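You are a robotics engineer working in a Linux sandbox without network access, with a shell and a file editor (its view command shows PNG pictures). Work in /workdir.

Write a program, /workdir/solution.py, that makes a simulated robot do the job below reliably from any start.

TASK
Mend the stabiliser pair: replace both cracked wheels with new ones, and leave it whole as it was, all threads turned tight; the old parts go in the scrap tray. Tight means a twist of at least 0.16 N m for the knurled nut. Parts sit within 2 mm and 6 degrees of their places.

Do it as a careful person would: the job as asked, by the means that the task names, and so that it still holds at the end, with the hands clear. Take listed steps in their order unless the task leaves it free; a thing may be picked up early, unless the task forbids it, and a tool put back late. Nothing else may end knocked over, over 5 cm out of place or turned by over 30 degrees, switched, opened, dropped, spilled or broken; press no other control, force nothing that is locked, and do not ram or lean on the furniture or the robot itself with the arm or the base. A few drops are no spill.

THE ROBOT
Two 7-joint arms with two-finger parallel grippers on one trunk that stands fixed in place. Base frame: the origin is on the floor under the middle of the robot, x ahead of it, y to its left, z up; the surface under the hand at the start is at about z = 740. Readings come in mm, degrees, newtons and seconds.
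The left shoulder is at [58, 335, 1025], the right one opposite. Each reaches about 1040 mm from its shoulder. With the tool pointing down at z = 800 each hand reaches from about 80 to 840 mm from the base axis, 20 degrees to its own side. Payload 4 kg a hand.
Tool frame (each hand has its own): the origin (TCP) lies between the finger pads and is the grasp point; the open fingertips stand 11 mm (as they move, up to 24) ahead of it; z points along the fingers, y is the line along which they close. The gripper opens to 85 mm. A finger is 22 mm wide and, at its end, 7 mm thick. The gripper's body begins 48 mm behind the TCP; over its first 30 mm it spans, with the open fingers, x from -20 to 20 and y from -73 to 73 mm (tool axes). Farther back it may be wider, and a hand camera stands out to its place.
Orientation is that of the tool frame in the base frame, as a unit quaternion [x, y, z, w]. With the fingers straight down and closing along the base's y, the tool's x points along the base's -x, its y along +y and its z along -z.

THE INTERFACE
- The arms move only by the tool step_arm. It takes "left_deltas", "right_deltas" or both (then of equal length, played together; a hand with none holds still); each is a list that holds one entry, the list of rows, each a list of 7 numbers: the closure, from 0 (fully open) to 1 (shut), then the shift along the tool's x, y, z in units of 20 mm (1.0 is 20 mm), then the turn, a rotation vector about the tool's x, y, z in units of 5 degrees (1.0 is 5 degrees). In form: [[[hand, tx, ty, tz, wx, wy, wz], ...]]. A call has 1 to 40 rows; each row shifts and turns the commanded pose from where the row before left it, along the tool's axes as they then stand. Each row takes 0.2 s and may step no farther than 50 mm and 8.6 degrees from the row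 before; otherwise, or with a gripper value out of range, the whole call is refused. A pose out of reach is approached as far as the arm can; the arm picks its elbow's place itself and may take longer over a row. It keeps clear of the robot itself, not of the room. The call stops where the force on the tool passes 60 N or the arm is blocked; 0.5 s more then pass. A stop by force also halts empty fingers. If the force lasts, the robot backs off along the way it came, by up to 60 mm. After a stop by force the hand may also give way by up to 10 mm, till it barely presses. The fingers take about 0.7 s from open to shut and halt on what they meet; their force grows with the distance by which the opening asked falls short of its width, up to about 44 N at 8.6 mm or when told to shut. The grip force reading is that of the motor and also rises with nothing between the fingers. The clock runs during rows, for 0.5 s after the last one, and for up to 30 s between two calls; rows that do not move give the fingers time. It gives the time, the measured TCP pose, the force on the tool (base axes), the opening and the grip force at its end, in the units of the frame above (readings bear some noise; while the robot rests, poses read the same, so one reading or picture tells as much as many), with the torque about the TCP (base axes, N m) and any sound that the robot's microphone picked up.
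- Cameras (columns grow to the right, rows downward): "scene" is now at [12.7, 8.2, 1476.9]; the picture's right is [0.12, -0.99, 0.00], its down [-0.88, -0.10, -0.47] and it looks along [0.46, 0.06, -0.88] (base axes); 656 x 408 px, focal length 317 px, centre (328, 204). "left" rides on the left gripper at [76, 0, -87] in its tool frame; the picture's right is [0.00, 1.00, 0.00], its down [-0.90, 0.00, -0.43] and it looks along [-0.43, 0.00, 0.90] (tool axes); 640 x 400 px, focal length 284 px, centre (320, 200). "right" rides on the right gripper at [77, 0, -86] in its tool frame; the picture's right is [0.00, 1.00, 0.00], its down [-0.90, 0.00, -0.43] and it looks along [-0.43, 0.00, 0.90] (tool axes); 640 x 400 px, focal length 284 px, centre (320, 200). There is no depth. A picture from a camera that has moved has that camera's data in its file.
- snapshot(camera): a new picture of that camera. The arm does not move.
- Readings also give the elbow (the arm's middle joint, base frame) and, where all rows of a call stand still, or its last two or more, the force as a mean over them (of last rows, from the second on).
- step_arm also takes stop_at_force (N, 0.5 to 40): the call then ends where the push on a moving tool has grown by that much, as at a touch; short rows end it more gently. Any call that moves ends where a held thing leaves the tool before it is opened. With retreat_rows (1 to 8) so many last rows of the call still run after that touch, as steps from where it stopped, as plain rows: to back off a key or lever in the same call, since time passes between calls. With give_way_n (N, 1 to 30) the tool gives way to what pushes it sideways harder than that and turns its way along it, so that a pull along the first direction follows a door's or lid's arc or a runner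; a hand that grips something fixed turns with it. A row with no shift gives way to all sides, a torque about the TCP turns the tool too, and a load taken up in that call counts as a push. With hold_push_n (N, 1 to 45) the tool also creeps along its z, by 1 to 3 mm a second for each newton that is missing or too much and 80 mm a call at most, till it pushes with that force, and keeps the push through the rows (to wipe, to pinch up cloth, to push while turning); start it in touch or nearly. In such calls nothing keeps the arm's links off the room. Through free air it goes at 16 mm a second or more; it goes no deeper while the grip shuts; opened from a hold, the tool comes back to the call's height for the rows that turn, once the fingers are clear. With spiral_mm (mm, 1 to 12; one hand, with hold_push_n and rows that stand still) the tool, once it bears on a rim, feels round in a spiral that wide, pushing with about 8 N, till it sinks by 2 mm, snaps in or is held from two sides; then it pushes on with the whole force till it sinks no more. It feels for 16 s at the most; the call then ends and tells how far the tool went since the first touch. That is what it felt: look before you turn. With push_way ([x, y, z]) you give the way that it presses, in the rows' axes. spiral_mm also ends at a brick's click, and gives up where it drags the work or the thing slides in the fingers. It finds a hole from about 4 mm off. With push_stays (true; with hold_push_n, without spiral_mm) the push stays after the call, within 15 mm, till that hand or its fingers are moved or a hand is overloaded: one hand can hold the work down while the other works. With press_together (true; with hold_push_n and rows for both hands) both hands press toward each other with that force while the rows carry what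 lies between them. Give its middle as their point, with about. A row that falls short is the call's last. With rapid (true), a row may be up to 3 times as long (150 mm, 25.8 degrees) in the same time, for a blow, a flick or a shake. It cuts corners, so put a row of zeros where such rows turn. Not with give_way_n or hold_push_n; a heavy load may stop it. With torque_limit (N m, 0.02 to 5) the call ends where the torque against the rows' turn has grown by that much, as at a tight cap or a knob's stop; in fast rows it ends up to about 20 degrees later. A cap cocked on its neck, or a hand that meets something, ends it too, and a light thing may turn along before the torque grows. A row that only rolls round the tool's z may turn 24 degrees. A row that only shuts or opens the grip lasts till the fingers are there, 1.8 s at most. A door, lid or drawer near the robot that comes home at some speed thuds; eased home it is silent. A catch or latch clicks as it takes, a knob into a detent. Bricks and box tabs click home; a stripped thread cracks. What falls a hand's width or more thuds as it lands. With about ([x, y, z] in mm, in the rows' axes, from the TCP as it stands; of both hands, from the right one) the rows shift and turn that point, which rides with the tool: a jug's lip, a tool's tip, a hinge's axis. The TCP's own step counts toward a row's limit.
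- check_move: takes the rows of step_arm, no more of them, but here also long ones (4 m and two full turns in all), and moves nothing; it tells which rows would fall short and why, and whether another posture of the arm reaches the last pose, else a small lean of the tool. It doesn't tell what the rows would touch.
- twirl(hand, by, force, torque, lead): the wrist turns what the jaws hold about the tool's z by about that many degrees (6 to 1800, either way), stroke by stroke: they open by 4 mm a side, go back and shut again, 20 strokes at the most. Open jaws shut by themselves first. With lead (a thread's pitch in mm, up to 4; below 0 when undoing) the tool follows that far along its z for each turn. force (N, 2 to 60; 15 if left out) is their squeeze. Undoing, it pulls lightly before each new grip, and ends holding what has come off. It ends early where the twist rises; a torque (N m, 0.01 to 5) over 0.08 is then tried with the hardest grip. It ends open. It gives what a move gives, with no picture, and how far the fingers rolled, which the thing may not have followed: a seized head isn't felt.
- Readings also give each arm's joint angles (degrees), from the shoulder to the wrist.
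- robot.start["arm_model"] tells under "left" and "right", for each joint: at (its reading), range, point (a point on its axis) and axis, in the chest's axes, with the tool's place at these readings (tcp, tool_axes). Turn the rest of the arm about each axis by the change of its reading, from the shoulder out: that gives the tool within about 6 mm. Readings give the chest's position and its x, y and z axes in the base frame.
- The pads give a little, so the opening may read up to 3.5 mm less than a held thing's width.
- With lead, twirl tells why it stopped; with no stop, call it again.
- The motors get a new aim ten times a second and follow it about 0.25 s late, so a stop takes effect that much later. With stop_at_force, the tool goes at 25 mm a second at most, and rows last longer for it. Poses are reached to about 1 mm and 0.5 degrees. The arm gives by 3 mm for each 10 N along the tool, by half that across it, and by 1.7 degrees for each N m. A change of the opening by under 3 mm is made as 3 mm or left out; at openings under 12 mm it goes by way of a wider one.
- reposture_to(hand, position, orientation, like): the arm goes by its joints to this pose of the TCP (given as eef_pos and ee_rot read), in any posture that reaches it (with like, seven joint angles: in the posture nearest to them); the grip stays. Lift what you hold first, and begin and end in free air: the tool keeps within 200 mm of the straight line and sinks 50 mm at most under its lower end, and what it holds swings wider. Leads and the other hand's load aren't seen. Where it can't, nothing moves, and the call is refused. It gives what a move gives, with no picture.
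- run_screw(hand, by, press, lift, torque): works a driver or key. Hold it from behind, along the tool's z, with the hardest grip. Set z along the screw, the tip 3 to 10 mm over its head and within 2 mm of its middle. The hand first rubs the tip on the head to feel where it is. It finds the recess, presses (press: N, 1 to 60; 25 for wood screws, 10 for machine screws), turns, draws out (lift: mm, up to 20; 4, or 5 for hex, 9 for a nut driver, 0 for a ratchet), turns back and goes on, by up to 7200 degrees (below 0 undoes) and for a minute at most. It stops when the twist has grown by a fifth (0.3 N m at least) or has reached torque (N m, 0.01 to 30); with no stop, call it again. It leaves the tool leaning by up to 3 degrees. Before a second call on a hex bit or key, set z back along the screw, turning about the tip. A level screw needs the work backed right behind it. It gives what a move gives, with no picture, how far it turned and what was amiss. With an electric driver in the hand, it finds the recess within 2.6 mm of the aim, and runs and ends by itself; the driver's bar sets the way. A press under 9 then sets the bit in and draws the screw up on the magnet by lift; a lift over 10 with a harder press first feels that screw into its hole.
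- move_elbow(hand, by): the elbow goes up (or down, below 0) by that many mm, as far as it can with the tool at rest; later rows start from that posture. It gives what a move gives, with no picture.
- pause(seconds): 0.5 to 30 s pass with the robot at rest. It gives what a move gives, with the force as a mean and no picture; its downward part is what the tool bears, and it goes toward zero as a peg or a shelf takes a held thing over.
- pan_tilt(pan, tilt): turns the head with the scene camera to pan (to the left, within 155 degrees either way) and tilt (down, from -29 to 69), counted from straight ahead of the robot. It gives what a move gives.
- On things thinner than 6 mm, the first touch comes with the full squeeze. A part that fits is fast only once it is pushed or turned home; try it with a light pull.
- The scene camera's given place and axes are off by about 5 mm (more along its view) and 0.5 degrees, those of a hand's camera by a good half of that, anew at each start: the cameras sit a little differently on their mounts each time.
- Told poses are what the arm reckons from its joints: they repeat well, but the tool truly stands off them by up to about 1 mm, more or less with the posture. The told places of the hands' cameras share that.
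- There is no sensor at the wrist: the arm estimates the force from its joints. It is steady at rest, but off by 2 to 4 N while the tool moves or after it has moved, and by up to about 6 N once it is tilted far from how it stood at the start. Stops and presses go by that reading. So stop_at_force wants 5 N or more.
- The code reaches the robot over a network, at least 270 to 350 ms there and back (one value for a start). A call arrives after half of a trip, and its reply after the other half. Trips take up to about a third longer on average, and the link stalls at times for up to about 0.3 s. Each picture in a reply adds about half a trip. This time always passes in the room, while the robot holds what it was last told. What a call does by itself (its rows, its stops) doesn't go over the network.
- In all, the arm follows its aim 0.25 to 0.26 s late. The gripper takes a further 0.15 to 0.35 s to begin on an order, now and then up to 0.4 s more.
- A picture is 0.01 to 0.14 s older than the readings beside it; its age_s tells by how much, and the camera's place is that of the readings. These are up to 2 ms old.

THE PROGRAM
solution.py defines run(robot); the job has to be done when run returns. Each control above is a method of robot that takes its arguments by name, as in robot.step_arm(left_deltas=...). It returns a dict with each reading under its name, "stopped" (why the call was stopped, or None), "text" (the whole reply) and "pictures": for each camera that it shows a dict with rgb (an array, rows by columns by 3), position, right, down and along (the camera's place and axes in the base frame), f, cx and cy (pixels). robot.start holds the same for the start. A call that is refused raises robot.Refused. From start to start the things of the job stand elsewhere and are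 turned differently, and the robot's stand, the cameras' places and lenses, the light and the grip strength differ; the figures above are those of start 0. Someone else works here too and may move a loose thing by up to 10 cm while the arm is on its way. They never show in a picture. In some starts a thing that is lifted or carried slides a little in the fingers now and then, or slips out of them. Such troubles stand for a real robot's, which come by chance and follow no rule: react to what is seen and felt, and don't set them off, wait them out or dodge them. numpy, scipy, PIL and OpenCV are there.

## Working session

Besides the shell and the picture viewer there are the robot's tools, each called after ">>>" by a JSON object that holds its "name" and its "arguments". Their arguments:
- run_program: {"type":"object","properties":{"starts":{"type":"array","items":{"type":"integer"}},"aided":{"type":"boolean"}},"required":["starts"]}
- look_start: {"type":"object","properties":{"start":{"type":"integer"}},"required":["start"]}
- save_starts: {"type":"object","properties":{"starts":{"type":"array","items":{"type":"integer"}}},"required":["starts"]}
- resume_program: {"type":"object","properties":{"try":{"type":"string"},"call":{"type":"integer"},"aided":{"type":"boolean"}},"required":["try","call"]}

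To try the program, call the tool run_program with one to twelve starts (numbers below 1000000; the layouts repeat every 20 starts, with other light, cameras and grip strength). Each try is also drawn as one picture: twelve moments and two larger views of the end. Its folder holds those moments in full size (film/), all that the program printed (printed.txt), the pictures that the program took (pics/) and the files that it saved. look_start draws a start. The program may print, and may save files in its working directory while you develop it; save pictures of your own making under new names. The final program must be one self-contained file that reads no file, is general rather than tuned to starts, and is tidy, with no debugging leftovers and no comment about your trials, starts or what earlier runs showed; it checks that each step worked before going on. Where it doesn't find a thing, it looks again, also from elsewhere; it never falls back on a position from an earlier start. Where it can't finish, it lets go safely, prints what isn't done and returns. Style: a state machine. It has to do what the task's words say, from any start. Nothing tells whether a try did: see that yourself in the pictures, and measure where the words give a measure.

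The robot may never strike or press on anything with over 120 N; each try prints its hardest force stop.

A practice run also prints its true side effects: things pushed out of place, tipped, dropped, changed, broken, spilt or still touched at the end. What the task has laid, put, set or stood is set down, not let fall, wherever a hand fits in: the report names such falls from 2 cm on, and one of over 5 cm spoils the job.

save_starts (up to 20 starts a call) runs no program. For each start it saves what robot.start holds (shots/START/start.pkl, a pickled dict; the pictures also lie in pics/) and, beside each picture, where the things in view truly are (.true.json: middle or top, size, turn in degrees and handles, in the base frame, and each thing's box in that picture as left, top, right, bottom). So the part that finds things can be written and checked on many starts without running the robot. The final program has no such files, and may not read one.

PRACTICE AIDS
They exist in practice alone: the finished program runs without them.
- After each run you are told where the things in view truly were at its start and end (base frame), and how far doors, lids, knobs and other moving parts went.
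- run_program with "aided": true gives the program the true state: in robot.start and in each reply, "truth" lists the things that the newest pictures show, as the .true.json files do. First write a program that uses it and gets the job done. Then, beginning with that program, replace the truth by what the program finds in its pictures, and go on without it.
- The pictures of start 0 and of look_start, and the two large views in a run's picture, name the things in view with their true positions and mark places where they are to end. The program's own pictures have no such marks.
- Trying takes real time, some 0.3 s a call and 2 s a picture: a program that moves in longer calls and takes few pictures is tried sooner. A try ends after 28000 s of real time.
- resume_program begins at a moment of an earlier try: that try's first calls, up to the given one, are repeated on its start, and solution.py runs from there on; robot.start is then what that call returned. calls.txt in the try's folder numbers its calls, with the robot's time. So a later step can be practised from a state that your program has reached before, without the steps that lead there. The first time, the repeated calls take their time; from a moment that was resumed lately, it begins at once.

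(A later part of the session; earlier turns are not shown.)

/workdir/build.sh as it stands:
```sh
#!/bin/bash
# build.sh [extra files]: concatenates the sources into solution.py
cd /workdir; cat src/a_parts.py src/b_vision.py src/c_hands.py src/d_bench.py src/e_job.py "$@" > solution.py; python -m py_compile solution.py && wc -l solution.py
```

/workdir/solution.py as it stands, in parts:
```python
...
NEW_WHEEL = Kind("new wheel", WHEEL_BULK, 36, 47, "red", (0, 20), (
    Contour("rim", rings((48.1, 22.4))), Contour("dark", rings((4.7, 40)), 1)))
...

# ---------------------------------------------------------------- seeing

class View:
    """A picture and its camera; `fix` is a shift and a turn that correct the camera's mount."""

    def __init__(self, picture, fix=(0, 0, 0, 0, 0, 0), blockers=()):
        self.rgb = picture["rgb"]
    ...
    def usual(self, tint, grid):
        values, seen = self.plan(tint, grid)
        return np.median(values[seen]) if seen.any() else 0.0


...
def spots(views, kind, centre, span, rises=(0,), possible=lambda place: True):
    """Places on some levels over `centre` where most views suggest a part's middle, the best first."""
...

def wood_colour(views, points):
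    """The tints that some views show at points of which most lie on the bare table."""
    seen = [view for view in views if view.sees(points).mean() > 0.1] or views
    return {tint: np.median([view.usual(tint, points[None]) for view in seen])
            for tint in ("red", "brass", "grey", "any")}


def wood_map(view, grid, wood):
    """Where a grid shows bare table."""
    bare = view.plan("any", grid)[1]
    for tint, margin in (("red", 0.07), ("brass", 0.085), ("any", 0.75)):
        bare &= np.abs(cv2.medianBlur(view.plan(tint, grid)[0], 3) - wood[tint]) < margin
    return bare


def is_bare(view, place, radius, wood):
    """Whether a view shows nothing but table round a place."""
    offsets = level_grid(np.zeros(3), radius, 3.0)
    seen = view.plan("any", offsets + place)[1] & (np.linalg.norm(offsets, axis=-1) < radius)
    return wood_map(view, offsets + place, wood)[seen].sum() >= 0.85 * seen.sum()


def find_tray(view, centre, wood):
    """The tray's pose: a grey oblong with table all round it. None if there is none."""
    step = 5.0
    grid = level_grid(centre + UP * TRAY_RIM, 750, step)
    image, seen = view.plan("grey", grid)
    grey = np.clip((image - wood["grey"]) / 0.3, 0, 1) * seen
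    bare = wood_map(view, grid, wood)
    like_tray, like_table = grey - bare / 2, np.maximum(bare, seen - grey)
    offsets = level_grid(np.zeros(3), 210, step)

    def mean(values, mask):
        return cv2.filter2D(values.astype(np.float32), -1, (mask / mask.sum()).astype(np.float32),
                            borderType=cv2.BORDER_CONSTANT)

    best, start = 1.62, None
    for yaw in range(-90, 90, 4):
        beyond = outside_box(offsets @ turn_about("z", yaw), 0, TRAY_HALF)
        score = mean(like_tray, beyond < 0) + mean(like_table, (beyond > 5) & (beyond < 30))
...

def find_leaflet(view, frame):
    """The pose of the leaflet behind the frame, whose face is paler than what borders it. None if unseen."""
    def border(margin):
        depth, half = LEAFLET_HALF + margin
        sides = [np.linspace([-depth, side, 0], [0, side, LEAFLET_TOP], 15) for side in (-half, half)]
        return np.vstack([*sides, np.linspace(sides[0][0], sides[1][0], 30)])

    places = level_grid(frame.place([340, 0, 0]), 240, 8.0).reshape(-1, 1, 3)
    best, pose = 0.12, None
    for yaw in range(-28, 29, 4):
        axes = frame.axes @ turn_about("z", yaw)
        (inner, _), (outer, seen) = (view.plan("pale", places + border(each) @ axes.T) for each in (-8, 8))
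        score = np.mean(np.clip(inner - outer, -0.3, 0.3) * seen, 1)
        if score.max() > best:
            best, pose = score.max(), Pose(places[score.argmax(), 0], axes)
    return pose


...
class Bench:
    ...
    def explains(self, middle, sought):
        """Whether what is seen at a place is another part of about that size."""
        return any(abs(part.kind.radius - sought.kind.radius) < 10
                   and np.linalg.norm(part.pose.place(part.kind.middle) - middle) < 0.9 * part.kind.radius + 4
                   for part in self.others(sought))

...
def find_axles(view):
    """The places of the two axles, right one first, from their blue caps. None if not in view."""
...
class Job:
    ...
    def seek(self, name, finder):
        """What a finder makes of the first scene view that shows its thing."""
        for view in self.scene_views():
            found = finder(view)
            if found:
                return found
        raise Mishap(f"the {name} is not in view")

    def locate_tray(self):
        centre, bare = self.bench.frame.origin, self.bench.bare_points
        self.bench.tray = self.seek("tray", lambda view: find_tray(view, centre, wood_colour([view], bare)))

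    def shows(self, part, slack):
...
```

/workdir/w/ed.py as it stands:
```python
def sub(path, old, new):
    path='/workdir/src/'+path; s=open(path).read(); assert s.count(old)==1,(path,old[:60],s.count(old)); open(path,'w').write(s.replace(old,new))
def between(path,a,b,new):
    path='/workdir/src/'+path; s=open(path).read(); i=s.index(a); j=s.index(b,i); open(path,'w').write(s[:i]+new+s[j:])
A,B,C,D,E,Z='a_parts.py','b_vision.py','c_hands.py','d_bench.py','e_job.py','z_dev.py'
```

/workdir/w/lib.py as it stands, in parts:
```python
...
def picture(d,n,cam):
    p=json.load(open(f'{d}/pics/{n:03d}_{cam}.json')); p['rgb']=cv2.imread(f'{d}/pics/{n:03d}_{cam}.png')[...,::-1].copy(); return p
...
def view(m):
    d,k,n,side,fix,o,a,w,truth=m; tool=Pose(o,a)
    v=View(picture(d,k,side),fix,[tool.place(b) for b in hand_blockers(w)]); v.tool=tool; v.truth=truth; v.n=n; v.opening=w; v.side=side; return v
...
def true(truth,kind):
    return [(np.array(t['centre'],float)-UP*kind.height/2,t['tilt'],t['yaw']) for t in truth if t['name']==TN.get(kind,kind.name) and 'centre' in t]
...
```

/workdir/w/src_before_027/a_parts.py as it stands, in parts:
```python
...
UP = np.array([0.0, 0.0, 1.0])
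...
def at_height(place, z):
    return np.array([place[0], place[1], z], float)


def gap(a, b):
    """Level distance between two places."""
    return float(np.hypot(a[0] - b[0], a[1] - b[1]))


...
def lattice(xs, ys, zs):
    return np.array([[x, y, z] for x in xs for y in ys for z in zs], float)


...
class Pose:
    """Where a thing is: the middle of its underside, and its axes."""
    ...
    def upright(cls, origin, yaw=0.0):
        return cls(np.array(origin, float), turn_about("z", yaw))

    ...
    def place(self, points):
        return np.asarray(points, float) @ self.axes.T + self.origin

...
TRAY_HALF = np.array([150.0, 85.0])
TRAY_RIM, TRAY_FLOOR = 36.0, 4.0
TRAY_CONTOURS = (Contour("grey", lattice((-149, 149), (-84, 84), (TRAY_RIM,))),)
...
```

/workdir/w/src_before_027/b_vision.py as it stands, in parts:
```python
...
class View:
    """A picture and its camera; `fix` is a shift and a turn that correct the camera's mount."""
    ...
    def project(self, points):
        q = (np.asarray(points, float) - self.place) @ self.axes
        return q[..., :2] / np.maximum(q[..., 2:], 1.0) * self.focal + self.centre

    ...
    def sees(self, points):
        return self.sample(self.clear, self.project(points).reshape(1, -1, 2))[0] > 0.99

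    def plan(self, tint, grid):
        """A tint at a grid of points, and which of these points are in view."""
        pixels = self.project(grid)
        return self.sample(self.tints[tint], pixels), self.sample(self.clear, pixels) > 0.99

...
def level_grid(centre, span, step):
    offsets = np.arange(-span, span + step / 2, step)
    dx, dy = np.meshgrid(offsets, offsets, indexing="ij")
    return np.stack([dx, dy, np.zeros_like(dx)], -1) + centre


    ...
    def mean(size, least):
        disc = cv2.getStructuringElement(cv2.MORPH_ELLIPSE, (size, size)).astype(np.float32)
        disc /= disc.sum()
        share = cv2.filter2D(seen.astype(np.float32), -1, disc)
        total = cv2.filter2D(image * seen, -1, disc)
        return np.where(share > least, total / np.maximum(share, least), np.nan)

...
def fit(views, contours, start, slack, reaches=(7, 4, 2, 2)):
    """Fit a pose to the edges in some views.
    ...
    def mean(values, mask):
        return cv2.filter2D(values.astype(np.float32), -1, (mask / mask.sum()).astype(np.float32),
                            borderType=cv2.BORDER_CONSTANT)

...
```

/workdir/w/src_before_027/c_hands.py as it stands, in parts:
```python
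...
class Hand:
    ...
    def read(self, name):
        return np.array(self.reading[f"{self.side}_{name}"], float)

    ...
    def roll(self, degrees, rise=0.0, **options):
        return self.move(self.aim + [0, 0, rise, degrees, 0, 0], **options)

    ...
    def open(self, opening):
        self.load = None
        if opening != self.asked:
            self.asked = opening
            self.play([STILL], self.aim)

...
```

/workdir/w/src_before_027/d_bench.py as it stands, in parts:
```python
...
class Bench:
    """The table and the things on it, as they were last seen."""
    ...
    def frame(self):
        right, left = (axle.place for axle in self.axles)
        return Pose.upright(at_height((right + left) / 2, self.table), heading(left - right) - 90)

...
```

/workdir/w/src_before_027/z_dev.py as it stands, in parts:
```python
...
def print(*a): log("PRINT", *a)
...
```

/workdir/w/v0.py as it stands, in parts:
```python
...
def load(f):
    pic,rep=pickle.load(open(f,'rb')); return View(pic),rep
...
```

>>> {"name": "save_starts", "arguments": {"starts": [280,281,282,283,284,285,286,287,288,289,290,291,292,293,294,295,296,297,298,299]}}

```text
shots/280: start.pkl, pics/000_scene.true.json, pics/000_right.true.json, pics/000_left.true.json
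shots/281: start.pkl, pics/000_scene.true.json, pics/000_right.true.json, pics/000_left.true.json
shots/282: start.pkl, pics/000_scene.true.json, pics/000_right.true.json, pics/000_left.true.json
shots/283: start.pkl, pics/000_scene.true.json, pics/000_right.true.json, pics/000_left.true.json
shots/284: start.pkl, pics/000_scene.true.json, pics/000_right.true.json, pics/000_left.true.json
shots/285: start.pkl, pics/000_scene.true.json, pics/000_right.true.json, pics/000_left.true.json
shots/286: start.pkl, pics/000_scene.true.json, pics/000_right.true.json, pics/000_left.true.json
shots/287: start.pkl, pics/000_scene.true.json, pics/000_right.true.json, pics/000_left.true.json
shots/288: start.pkl, pics/000_scene.true.json, pics/000_right.true.json, pics/000_left.true.json
shots/289: start.pkl, pics/000_scene.true.json, pics/000_right.true.json, pics/000_left.true.json
shots/290: start.pkl, pics/000_scene.true.json, pics/000_right.true.json, pics/000_left.true.json
shots/291: start.pkl, pics/000_scene.true.json, pics/000_right.true.json, pics/000_left.true.json
shots/292: start.pkl, pics/000_scene.true.json, pics/000_right.true.json, pics/000_left.true.json
shots/293: start.pkl, pics/000_scene.true.json, pics/000_right.true.json, pics/000_left.true.json
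shots/294: start.pkl, pics/000_scene.true.json, pics/000_right.true.json, pics/000_left.true.json
shots/295: start.pkl, pics/000_scene.true.json, pics/000_right.true.json, pics/000_left.true.json
shots/296: start.pkl, pics/000_scene.true.json, pics/000_right.true.json, pics/000_left.true.json
shots/297: start.pkl, pics/000_scene.true.json, pics/000_right.true.json, pics/000_left.true.json
shots/298: start.pkl, pics/000_scene.true.json, pics/000_right.true.json, pics/000_left.true.json
shots/299: start.pkl, pics/000_scene.true.json, pics/000_right.true.json, pics/000_left.true.json
```

>>> {"name": "save_starts", "arguments": {"starts": [300,301,302,303,304,305,306,307,308,309,310,311,312,313,314,315,316,317,318,319]}}

```text
shots/300: start.pkl, pics/000_scene.true.json, pics/000_right.true.json, pics/000_left.true.json
shots/301: start.pkl, pics/000_scene.true.json, pics/000_right.true.json, pics/000_left.true.json
shots/302: start.pkl, pics/000_scene.true.json, pics/000_right.true.json, pics/000_left.true.json
shots/303: start.pkl, pics/000_scene.true.json, pics/000_right.true.json, pics/000_left.true.json
shots/304: start.pkl, pics/000_scene.true.json, pics/000_right.true.json, pics/000_left.true.json
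shots/305: start.pkl, pics/000_scene.true.json, pics/000_right.true.json, pics/000_left.true.json
shots/306: start.pkl, pics/000_scene.true.json, pics/000_right.true.json, pics/000_left.true.json
shots/307: start.pkl, pics/000_scene.true.json, pics/000_right.true.json, pics/000_left.true.json
shots/308: start.pkl, pics/000_scene.true.json, pics/000_right.true.json, pics/000_left.true.json
shots/309: start.pkl, pics/000_scene.true.json, pics/000_right.true.json, pics/000_left.true.json
shots/310: start.pkl, pics/000_scene.true.json, pics/000_right.true.json, pics/000_left.true.json
shots/311: start.pkl, pics/000_scene.true.json, pics/000_right.true.json, pics/000_left.true.json
shots/312: start.pkl, pics/000_scene.true.json, pics/000_right.true.json, pics/000_left.true.json
shots/313: start.pkl, pics/000_scene.true.json, pics/000_right.true.json, pics/000_left.true.json
shots/314: start.pkl, pics/000_scene.true.json, pics/000_right.true.json, pics/000_left.true.json
shots/315: start.pkl, pics/000_scene.true.json, pics/000_right.true.json, pics/000_left.true.json
shots/316: start.pkl, pics/000_scene.true.json, pics/000_right.true.json, pics/000_left.true.json
shots/317: start.pkl, pics/000_scene.true.json, pics/000_right.true.json, pics/000_left.true.json
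shots/318: start.pkl, pics/000_scene.true.json, pics/000_right.true.json, pics/000_left.true.json
shots/319: start.pkl, pics/000_scene.true.json, pics/000_right.true.json, pics/000_left.true.json
```

```bash
cd /workdir && cat > w/light.py <<'EOF'
exec(open('/workdir/w/lib.py').read())
LAY={}
for k in range(20):
    t=json.load(open(glob.glob(f'/workdir/shots/{k}/pics/*scene.true.json')[0])); t=t['things'] if isinstance(t,dict) else t
    LAY[k]=sorted([x['centre'] for x in t if x['name']=='end cap'],key=lambda c:c[1])
rows={}
for d in sorted(glob.glob('/workdir/shots/*'))+sorted(glob.glob('/workdir/runs/0[12]*')):
    s=int(d.split('start')[-1].split('/')[-1])
    if s in rows or not os.path.exists(d+'/pics/000_scene.png'): continue
    c=LAY[s%20]; b=Bench(np.array(c[0],float),np.array(c[1],float)); r=[]
    for cam in ('scene','left','right'):
        v=View(picture(d,0,cam)); pts=b.frame.place(lattice(range(-170,200,10),range(-450,451,10),(0,))); seen=v.sees(pts); px=v.project(pts[seen]).astype(int)
        rgb=v.rgb[px[:,1],px[:,0]].astype(float) if seen.sum()>20 else np.full((1,3),np.nan)
        w=rgb[(rgb[:,0]>rgb[:,2])&(rgb[:,1]>np.percentile(rgb[:,1],40))]
        m=np.median(w,0) if len(w) else np.full(3,np.nan); r.append([*m,(rgb.max(1)>250).mean()])
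    rows[s]=np.array(r)
pickle.dump(rows,open('/workdir/w/light.pkl','wb'))
S=np.array(list(rows)); X=np.array(list(rows.values())); print(len(S))
for k,cam in enumerate(('scene','left','right')):
    for nm,x in (('green',X[:,k,1]),('clip',X[:,k,3]*100),('r/b',100*X[:,k,0]/X[:,k,2]),('r/g',100*X[:,k,0]/X[:,k,1])):
        o=np.argsort(np.nan_to_num(x,nan=np.nanmedian(x))); print(cam,nm,np.round(np.nanpercentile(x,[0,5,50,95,100])),'low',S[o[:5]],'high',S[o[::-1][:6]],'104:',round(x[S==104][0]))
EOF
python w/light.py
```

```text
220
scene green [106. 120. 146. 181. 246.] low [213  41 282 225   0] high [104 250 229 221 258 285] 104: 246
scene clip [ 0.  0.  0.  0. 40.] low [ 0 10 15 18  2] high [104 250 258  52 229 235] 104: 40
scene r/b [108. 119. 133. 145. 167.] low [108 258 240 292 281] high [305 254  50 296  14 283] 104: 131
scene r/g [ 96. 102. 107. 113. 122.] low [281 108 258 240  63] high [305 254  50 267 297  14] 104: 103
left green [109. 115. 140. 176. 212.] low [298 107  94 286  57] high [221 301 235 229 285  96] 104: 161
left clip [ 0.  0.  0.  0. 11.] low [ 0  1 10 11 15] high [235 221 103  96 314 301] 104: 0
left r/b [110. 119. 134. 149. 162.] low [221 108 226  11 134] high [ 50 289  70 254 263  44] 104: 146
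left r/g [ 98. 101. 107. 113. 118.] low [221 226  11 134 311] high [263  50 289  96 267 290] 104: 112
right green [ 96. 115. 140. 175. 211.] low [ 10 263  63  46 107] high [221  56 313 229  96 104] 104: 184
right clip [ 0.  0.  0.  1. 11.] low [ 0  1 10 11 12] high [221 313 281  81 278 229] 104: 0
right r/b [108. 120. 130. 148. 158.] low [271 315 207 273 269] high [267 105 250 248 290  50] 104: 136
right r/g [ 96. 102. 107. 113. 119.] low [271 315 269 208  43] high [105 267 248 289 274 290] 104: 108
```

```bash
cd /workdir && cat > w/tray2.py <<'EOF'
exec(open('/workdir/w/lib.py').read())
from multiprocessing import Pool
cv2.setNumThreads(1)
LAY={}
for k in range(20):
    t=json.load(open(glob.glob(f'/workdir/shots/{k}/pics/*scene.true.json')[0])); t=t['things'] if isinstance(t,dict) else t
    tr=[x for x in t if x['name']=='scrap tray' and 'centre' in x]; c=sorted([x['centre'] for x in t if x['name']=='end cap'],key=lambda c:c[1])
    LAY[k]=(tr[0]['centre'] if tr else [511,-324,758],c)
def maps(view,centre,scale=0.2):
    step=5.0; half=np.round(TRAY_HALF/step).astype(int); offsets=level_grid(np.zeros(3),750,step)
    for yaw in range(-90,90,4):
        grid=Pose.upright(centre+UP*TRAY_RIM,yaw).place(offsets)
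        image,seen=view.plan('grey',grid); image[~seen]=np.nan; sides=[]
        for axis,sign in product((0,1),(1,-1)):
            inner,outer=(np.roll(image,sign*(half[axis]+d),axis) for d in (-2,2))
            edge=np.nan_to_num(np.clip((inner-outer)/scale,-1,1))
            sides.append(cv2.blur(edge,((2*half[1]-3,1),(1,2*half[0]-3))[axis]))
        yield yaw,grid,np.array(sides)
def one(a):
    f,gain=a
    d=os.path.dirname(os.path.dirname(f)); n=int(os.path.basename(f).split('_')[0]); s=int(d.split('start')[1])%20
    tray,c=LAY[s]; b=Bench(np.array(c[0],float),np.array(c[1],float)); p=picture(d,n,'scene'); p['rgb']=np.clip(p['rgb']*np.array(gain),0,255).astype(np.uint8); v=View(p)
    T=F=(-9,None); t0=time.process_time()
    for yaw,grid,sides in maps(v,b.frame.origin):
        S=sides.mean(0); dist=np.hypot(grid[...,0]-tray[0],grid[...,1]-tray[1])
        A=np.where(dist<40,S,-9); B=np.where(dist>60,S,-9)
        if A.max()>T[0]: T=(A.max(),Pose.upright(at_height(grid[A==A.max()][0],740),yaw))
        if B.max()>F[0]: F=(B.max(),Pose.upright(at_height(grid[B==B.max()][0],740),yaw))
    qt,qf=(fit([v],TRAY_CONTOURS,x[1],(10,0,0,4),(4,3,2)) for x in (T,F))
    return f[14:],T[0],F[0],qt[1],qf[1],gap(qt[0].origin,tray),gap(F[1].origin,tray),time.process_time()-t0
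if __name__=='__main__':
    gain=eval(sys.argv[1]); per=int(sys.argv[2]); fs=[]
    for a in sys.argv[3:]:
        for d in sorted(glob.glob(f'/workdir/runs/{a}*')):
            x=[f for f in sorted(glob.glob(d+'/pics/*_scene.png')) if '/000_' not in f]
            fs+=(x[:1]+x[::-1][:per-1]) if per<9 else x[:per]
    R=Pool(2).map(one,[(f,gain) for f in fs]); X=np.array([r[1:] for r in R]); print(len(R))
    for i,nm in enumerate('true false qt qf err fdist time'.split()): print(nm,np.percentile(X[:,i],[0,2,10,50,90,98,100]))
    for r in sorted(R,key=lambda r:r[1])[:5]+sorted(R,key=lambda r:-r[2])[:3]+sorted(R,key=lambda r:r[3])[:3]: print(r[0],np.array(r[1:]))
EOF
OMP_NUM_THREADS=1 timeout 550 python w/tray2.py 1 3 019 020 024 028 029
```

```text
180
true [1. 1. 1. 1. 1. 1. 1.]
false [0.55 0.57 0.6  0.65 0.71 0.76 0.78]
qt [0.42 0.48 0.56 0.74 0.86 0.91 0.93]
qf [0.15 0.18 0.23 0.32 0.42 0.47 0.67]
err [ 1.03  1.99  3.48  9.53 16.34 18.28 22.36]
fdist [  60.03   75.62   89.52  430.65 1094.33 1174.96 1304.62]
time [0.46 0.48 0.52 0.59 0.74 0.77 0.78]
024_start51/pics/008_scene.png [  1.     0.64   0.67   0.3    7.09 623.51   0.74]
020_start51/pics/008_scene.png [  1.     0.62   0.65   0.29   7.17 623.51   0.7 ]
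019_start51/pics/008_scene.png [  1.     0.64   0.65   0.33   7.14 623.51   0.72]
020_start51/pics/326_scene.png [ 1.    0.65  0.65  0.4   7.08 96.61  0.7 ]
020_start51/pics/346_scene.png [ 1.    0.67  0.59  0.41  7.07 96.61  0.68]
020_start56/pics/008_scene.png [  1.     0.78   0.78   0.26  13.23 407.34   0.73]
024_start63/pics/008_scene.png [ 1.    0.78  0.67  0.64 13.9  60.33  0.72]
020_start56/pics/345_scene.png [  1.     0.77   0.76   0.29  13.48 406.36   0.6 ]
019_start48/pics/705_scene.png [  1.     0.71   0.42   0.43  16.59 372.9    0.54]
024_start65/pics/777_scene.png [ 1.    0.6   0.47  0.37  9.81 91.4   0.56]
024_start64/pics/344_scene.png [  1.     0.68   0.47   0.31   4.   396.03   0.6 ]
```

```bash
cd /workdir && sed -i 's|edge=np.nan_to_num(np.clip((inner-outer)/scale,-1,1))|edge=np.nan_to_num(np.tanh((inner-outer)/scale))|' w/tray2.py && for g in 1 1.6 0.6 "(1.15,1,0.8)" "(0.88,1,1.15)"; do echo "gain $g"; OMP_NUM_THREADS=1 timeout 200 python w/tray2.py "$g" 2 019 020 024 028 029 | grep -E "^(true|false|qt|err|0)" | head -8; done
```

```text
gain 1
true [0.96 0.96 0.98 0.99 0.99 0.99 0.99]
false [0.51 0.54 0.56 0.61 0.65 0.72 0.74]
qt [0.41 0.49 0.57 0.75 0.85 0.91 0.93]
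err [ 0.97  1.98  3.43  9.02 16.29 18.16 22.41]
024_start51/pics/008_scene.png [  0.96   0.62   0.67   0.3    7.05 623.51   0.68]
020_start51/pics/008_scene.png [  0.96   0.6    0.65   0.29   7.12 623.51   0.71]
019_start51/pics/008_scene.png [  0.96   0.62   0.65   0.33   7.07 623.51   0.83]
028_start101/pics/008_scene.png [  0.97   0.65   0.78   0.25  18.19 552.73   0.51]
gain 1.6
true [0.55 0.96 0.97 0.99 0.99 0.99 1.  ]
false [0.52 0.54 0.57 0.62 0.66 0.71 0.72]
qt [0.4  0.46 0.56 0.76 0.88 0.95 0.97]
err [ 1.6   2.02  3.11  9.17 16.52 19.53 22.62]
029_start104/pics/008_scene.png [  0.55   0.63   0.67   0.23  16.5  527.25   0.77]
029_start104/pics/162_scene.png [  0.55   0.63   0.52   0.24  19.94 523.88   0.79]
020_start52/pics/008_scene.png [  0.96   0.63   0.91   0.29   3.16 617.48   0.55]
024_start51/pics/008_scene.png [  0.96   0.64   0.72   0.35   7.31 623.51   0.89]
gain 0.6
true [0.96 0.96 0.97 0.99 0.99 0.99 0.99]
false [0.49 0.53 0.55 0.6  0.65 0.72 0.74]
qt [0.4  0.49 0.55 0.73 0.85 0.91 0.92]
err [ 1.05  1.86  3.34  9.05 16.02 18.22 22.31]
020_start51/pics/008_scene.png [  0.96   0.59   0.65   0.27   7.02 623.51   0.69]
024_start51/pics/008_scene.png [  0.96   0.61   0.65   0.31   7.04 623.51   0.78]
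019_start51/pics/008_scene.png [  0.96   0.6    0.66   0.31   7.01 623.51   0.88]
028_start101/pics/008_scene.png [  0.96   0.64   0.75   0.23  18.26 552.73   0.83]
gain (1.15,1,0.8)
true [0.96 0.96 0.97 0.99 0.99 0.99 1.  ]
false [0.54 0.55 0.57 0.61 0.67 0.73 0.78]
qt [0.42 0.49 0.55 0.72 0.84 0.92 0.95]
err [ 0.96  1.97  3.47  8.97 15.94 18.29 22.54]
029_start104/pics/162_scene.png [  0.96   0.68   0.55   0.47  14.76 526.07   0.84]
024_start51/pics/008_scene.png [  0.96   0.61   0.64   0.31   7.12 623.51   0.65]
020_start51/pics/008_scene.png [  0.96   0.6    0.63   0.3    7.13 623.51   0.63]
019_start51/pics/008_scene.png [  0.96   0.61   0.64   0.3    7.08 623.51   0.77]
gain (0.88,1,1.15)
true [0.96 0.97 0.98 0.99 0.99 0.99 0.99]
false [0.49 0.52 0.55 0.6  0.65 0.7  0.72]
qt [0.4  0.49 0.6  0.76 0.86 0.91 0.95]
err [ 1.08  2.09  3.37  9.25 16.47 18.96 21.96]
024_start51/pics/008_scene.png [  0.96   0.63   0.69   0.3    6.86 623.51   0.61]
020_start51/pics/008_scene.png [  0.96   0.6    0.71   0.25   7.05 627.45   0.77]
019_start51/pics/008_scene.png [  0.96   0.61   0.7    0.24   6.87 623.51   0.84]
028_start101/pics/008_scene.png [  0.97   0.65   0.8    0.26  18.13 552.73   0.82]
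```

```bash
cd /workdir && cp solution.py w/solution_run029.py && python - <<'EOF'
exec(open('w/ed.py').read())
between(B,'def wood_colour(views, points):','def find_leaflet(','''def wood_colour(views, points):
    """The tints that some views show at points of which most lie on the bare table."""
    seen = [view for view in views if view.sees(points).mean() > 0.1] or views
    return {tint: np.median([view.usual(tint, points[None]) for view in seen]) for tint in WOOD_MARGINS}


def is_bare(view, place, radius, wood):
    """Whether a view shows nothing but table round a place."""
    offsets = level_grid(np.zeros(3), radius, 3.0)
    seen = view.plan("any", offsets + place)[1] & (np.linalg.norm(offsets, axis=-1) < radius)
    bare = np.all([np.abs(cv2.medianBlur(view.plan(tint, offsets + place)[0], 3) - wood[tint]) < margin
                   for tint, margin in WOOD_MARGINS.items()], 0)
    return bare[seen].sum() >= 0.85 * seen.sum()


def find_tray(view, centre):
    """The tray's pose: an oblong that is greyer than what borders it on each side. None if there is none."""
    step = 5.0
    offsets, half = level_grid(UP * TRAY_RIM, 750, step), np.round(TRAY_HALF / step).astype(int)
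    side_spans = (2 * half[1] - 3, 1), (1, 2 * half[0] - 3)
    best, start = 0.8, None
    for yaw in range(-90, 90, 4):
        grid = Pose.upright(centre, yaw).place(offsets)
        image, seen = view.plan("grey", grid)
        image[~seen] = np.nan
        score = 0
        for axis, sign in product((0, 1), (1, -1)):
            inner, outer = (np.roll(image, sign * (half[axis] + margin), axis) for margin in (-2, 2))
            score += cv2.blur(np.nan_to_num(np.tanh((inner - outer) / 0.2)), side_spans[axis]) / 4
        if score.max() > best:
            best = score.max()
            start = Pose.upright(at_height(grid[score == best][0], centre[2]), yaw)
    if start is None:
        return None
    pose, quality = fit([view], TRAY_CONTOURS, start, (10, 0, 0, 4), (4, 3, 2))
    return pose if quality > 0.3 else None


''')
sub(B,'''# ---------------------------------------------------------------- seeing

''','''# ---------------------------------------------------------------- seeing

WOOD_MARGINS = {"red": 0.07, "brass": 0.085, "any": 0.75}     # by which the bare table's tints vary


''')
sub(E,'''        centre, bare = self.bench.frame.origin, self.bench.bare_points
        self.bench.tray = self.seek("tray", lambda view: find_tray(view, centre, wood_colour([view], bare)))
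''','''        self.bench.tray = self.seek("tray", lambda view: find_tray(view, self.bench.frame.origin))
''')
EOF
./build.sh; awk 'length>110' solution.py; grep -n "wood" src/[c-e]*.py
cat > w/scene.py <<'EOF'
exec(open('/workdir/w/lib.py').read())
from multiprocessing import Pool
cv2.setNumThreads(1)
L=pickle.load(open('/workdir/w/leaflets.pkl','rb')); LAY={}
for k in range(20):
    t=json.load(open(glob.glob(f'/workdir/shots/{k}/pics/*scene.true.json')[0])); t=t['things'] if isinstance(t,dict) else t
    tr=[x for x in t if x['name']=='scrap tray' and 'centre' in x]; c=sorted([x['centre'] for x in t if x['name']=='end cap'],key=lambda c:c[1])
    LAY[k]=(tr[0]['centre'] if tr else [511,-324,758],c,[x['centre'] for x in t if x['name']=='new red wheel'])
def one(a):
    f,gain,what=a
    d=os.path.dirname(os.path.dirname(f)); n=int(os.path.basename(f).split('_')[0]); s=int(d.split('start')[1])%20
    tray,c,ws=LAY[s]; b=Bench(np.array(c[0],float),np.array(c[1],float)); p=picture(d,n,'scene'); p['rgb']=np.clip(p['rgb']*np.array(gain),0,255).astype(np.uint8); v=View(p)
    t=find_tray(v,b.frame.origin); out=[gap(t.origin,tray) if t else 999]
    if what=='all':
        ax=find_axles(v); out.append(max(gap(x,y) for x,y in zip(ax,c)) if ax else 999)
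        lf=find_leaflet(v,b.frame); out.append(gap(lf.origin,L[s][0]) if lf else 999)
        found=[]
        for place in spots([v], NEW_WHEEL, b.frame.origin + NEW_WHEEL.middle, 700):
            pose, quality = fit([v], NEW_WHEEL.contours[:1], Pose.upright(place - NEW_WHEEL.middle), (5, 0, 0, 0), (3, 2))
            if quality>0.65 and len(found)<2 and not b.explains(place,b.parts[-1]): found.append((min(gap(pose.origin,w) for w in ws),quality))
            if len(found)==2: break
        out+=[max(x[0] for x in found),min(x[1] for x in found)] if len(found)==2 else [999,0]
    return (f[14:],*out)
if __name__=='__main__':
    gain=eval(sys.argv[1]); what=sys.argv[2]; fs=[]
    for a in sys.argv[3:]:
        for d in sorted(glob.glob(f'/workdir/runs/{a}*')):
            x=[f for f in sorted(glob.glob(d+'/pics/*_scene.png')) if '/000_' not in f]
            fs+=x[:1] if what=='all' else x[2:12]
    R=Pool(2).map(one,[(f,gain,what) for f in fs]); X=np.array([r[1:] for r in R]); print(len(R))
    for i,nm in enumerate('tray axles leaflet wheels wq'.split()[:X.shape[1]]): print(' ',nm,np.percentile(X[:,i],[0,10,50,90,98,100]),[(r[0][:22],round(r[i+1])) for r in R if r[i+1]>40][:8])
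EOF
for g in 1 1.45 0.65 "(1.12,1,0.85)" "(0.9,1,1.12)"; do echo "gain $g"; OMP_NUM_THREADS=1 timeout 110 python w/scene.py "$g" all 019 020 024 028 029; done
```

```text
1541 solution.py
src/c_hands.py:71:        self.fix, self.wood = np.zeros(6), None       # its camera's mount, and the table's colour in it
src/e_job.py:252:        hand.wood = wood_colour(views, bench.bare_points)
src/e_job.py:480:            if not looks_left or is_bare(hand.look(), places[0], room_for(part.kind), hand.wood):
gain 1
60
  tray [ 1.15  3.23  9.51 16.33 18.09 22.1 ] []
  axles [ 0.72  3.61  7.84 13.83 16.68 17.81] []
  leaflet [ 2.24  4.86  9.   18.19 23.4  24.7 ] []
  wheels [ 1.65  2.88  9.17 15.8  21.11 21.14] []
  wq [1. 1. 1. 1. 1. 1.] []
gain 1.45
60
  tray [  0.57   3.21   9.21  16.36  21.6  999.  ] [('029_start104/pics/008_', 999)]
  axles [ 0.72  3.61  8.02 13.83 16.68 17.81] []
  leaflet [ 2.24  5.    9.11 16.68 21.94 23.71] []
  wheels [  1.64   2.88   9.25  16.01  21.13 999.  ] [('029_start104/pics/008_', 999)]
  wq [0. 1. 1. 1. 1. 1.] []
gain 0.65
60
  tray [ 1.21  3.24  9.42 16.33 18.79 22.03] []
  axles [ 0.72  3.61  7.81 13.83 16.68 17.81] []
  leaflet [ 2.24  4.86  9.11 18.19 23.4  24.7 ] []
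  wheels [ 1.64  2.9   9.16 15.79 21.1  21.12] []
  wq [1. 1. 1. 1. 1. 1.] []
gain (1.12,1,0.85)
60
  tray [ 1.08  3.36  9.57 15.95 18.27 22.19] []
  axles [ 0.72  3.74  8.02 13.83 16.9  17.81] []
  leaflet [ 2.24  4.86  9.   18.19 23.4  24.7 ] []
  wheels [ 1.68  2.92  9.16 15.6  21.23 21.33] []
  wq [1. 1. 1. 1. 1. 1.] []
gain (0.9,1,1.12)
60
  tray [ 1.08  3.2   9.23 16.65 18.8  22.03] []
  axles [ 0.72  3.74  8.02 13.83 16.68 17.81] []
  leaflet [ 2.24  4.86  9.   18.19 23.4  24.7 ] []
  wheels [ 1.33  2.75  9.06 15.67 20.97 21.31] []
  wq [1. 1. 1. 1. 1. 1.] []
```

```bash
cd /workdir && OMP_NUM_THREADS=1 timeout 560 python w/scene.py 1 tray 025 026 027 028 029
```

```text
290
  tray [ 0.97  3.62  9.64 15.22 18.32 18.57] []
```

```bash
cd /workdir && ./build.sh src/z_dev.py
```

```text
1638 solution.py
```

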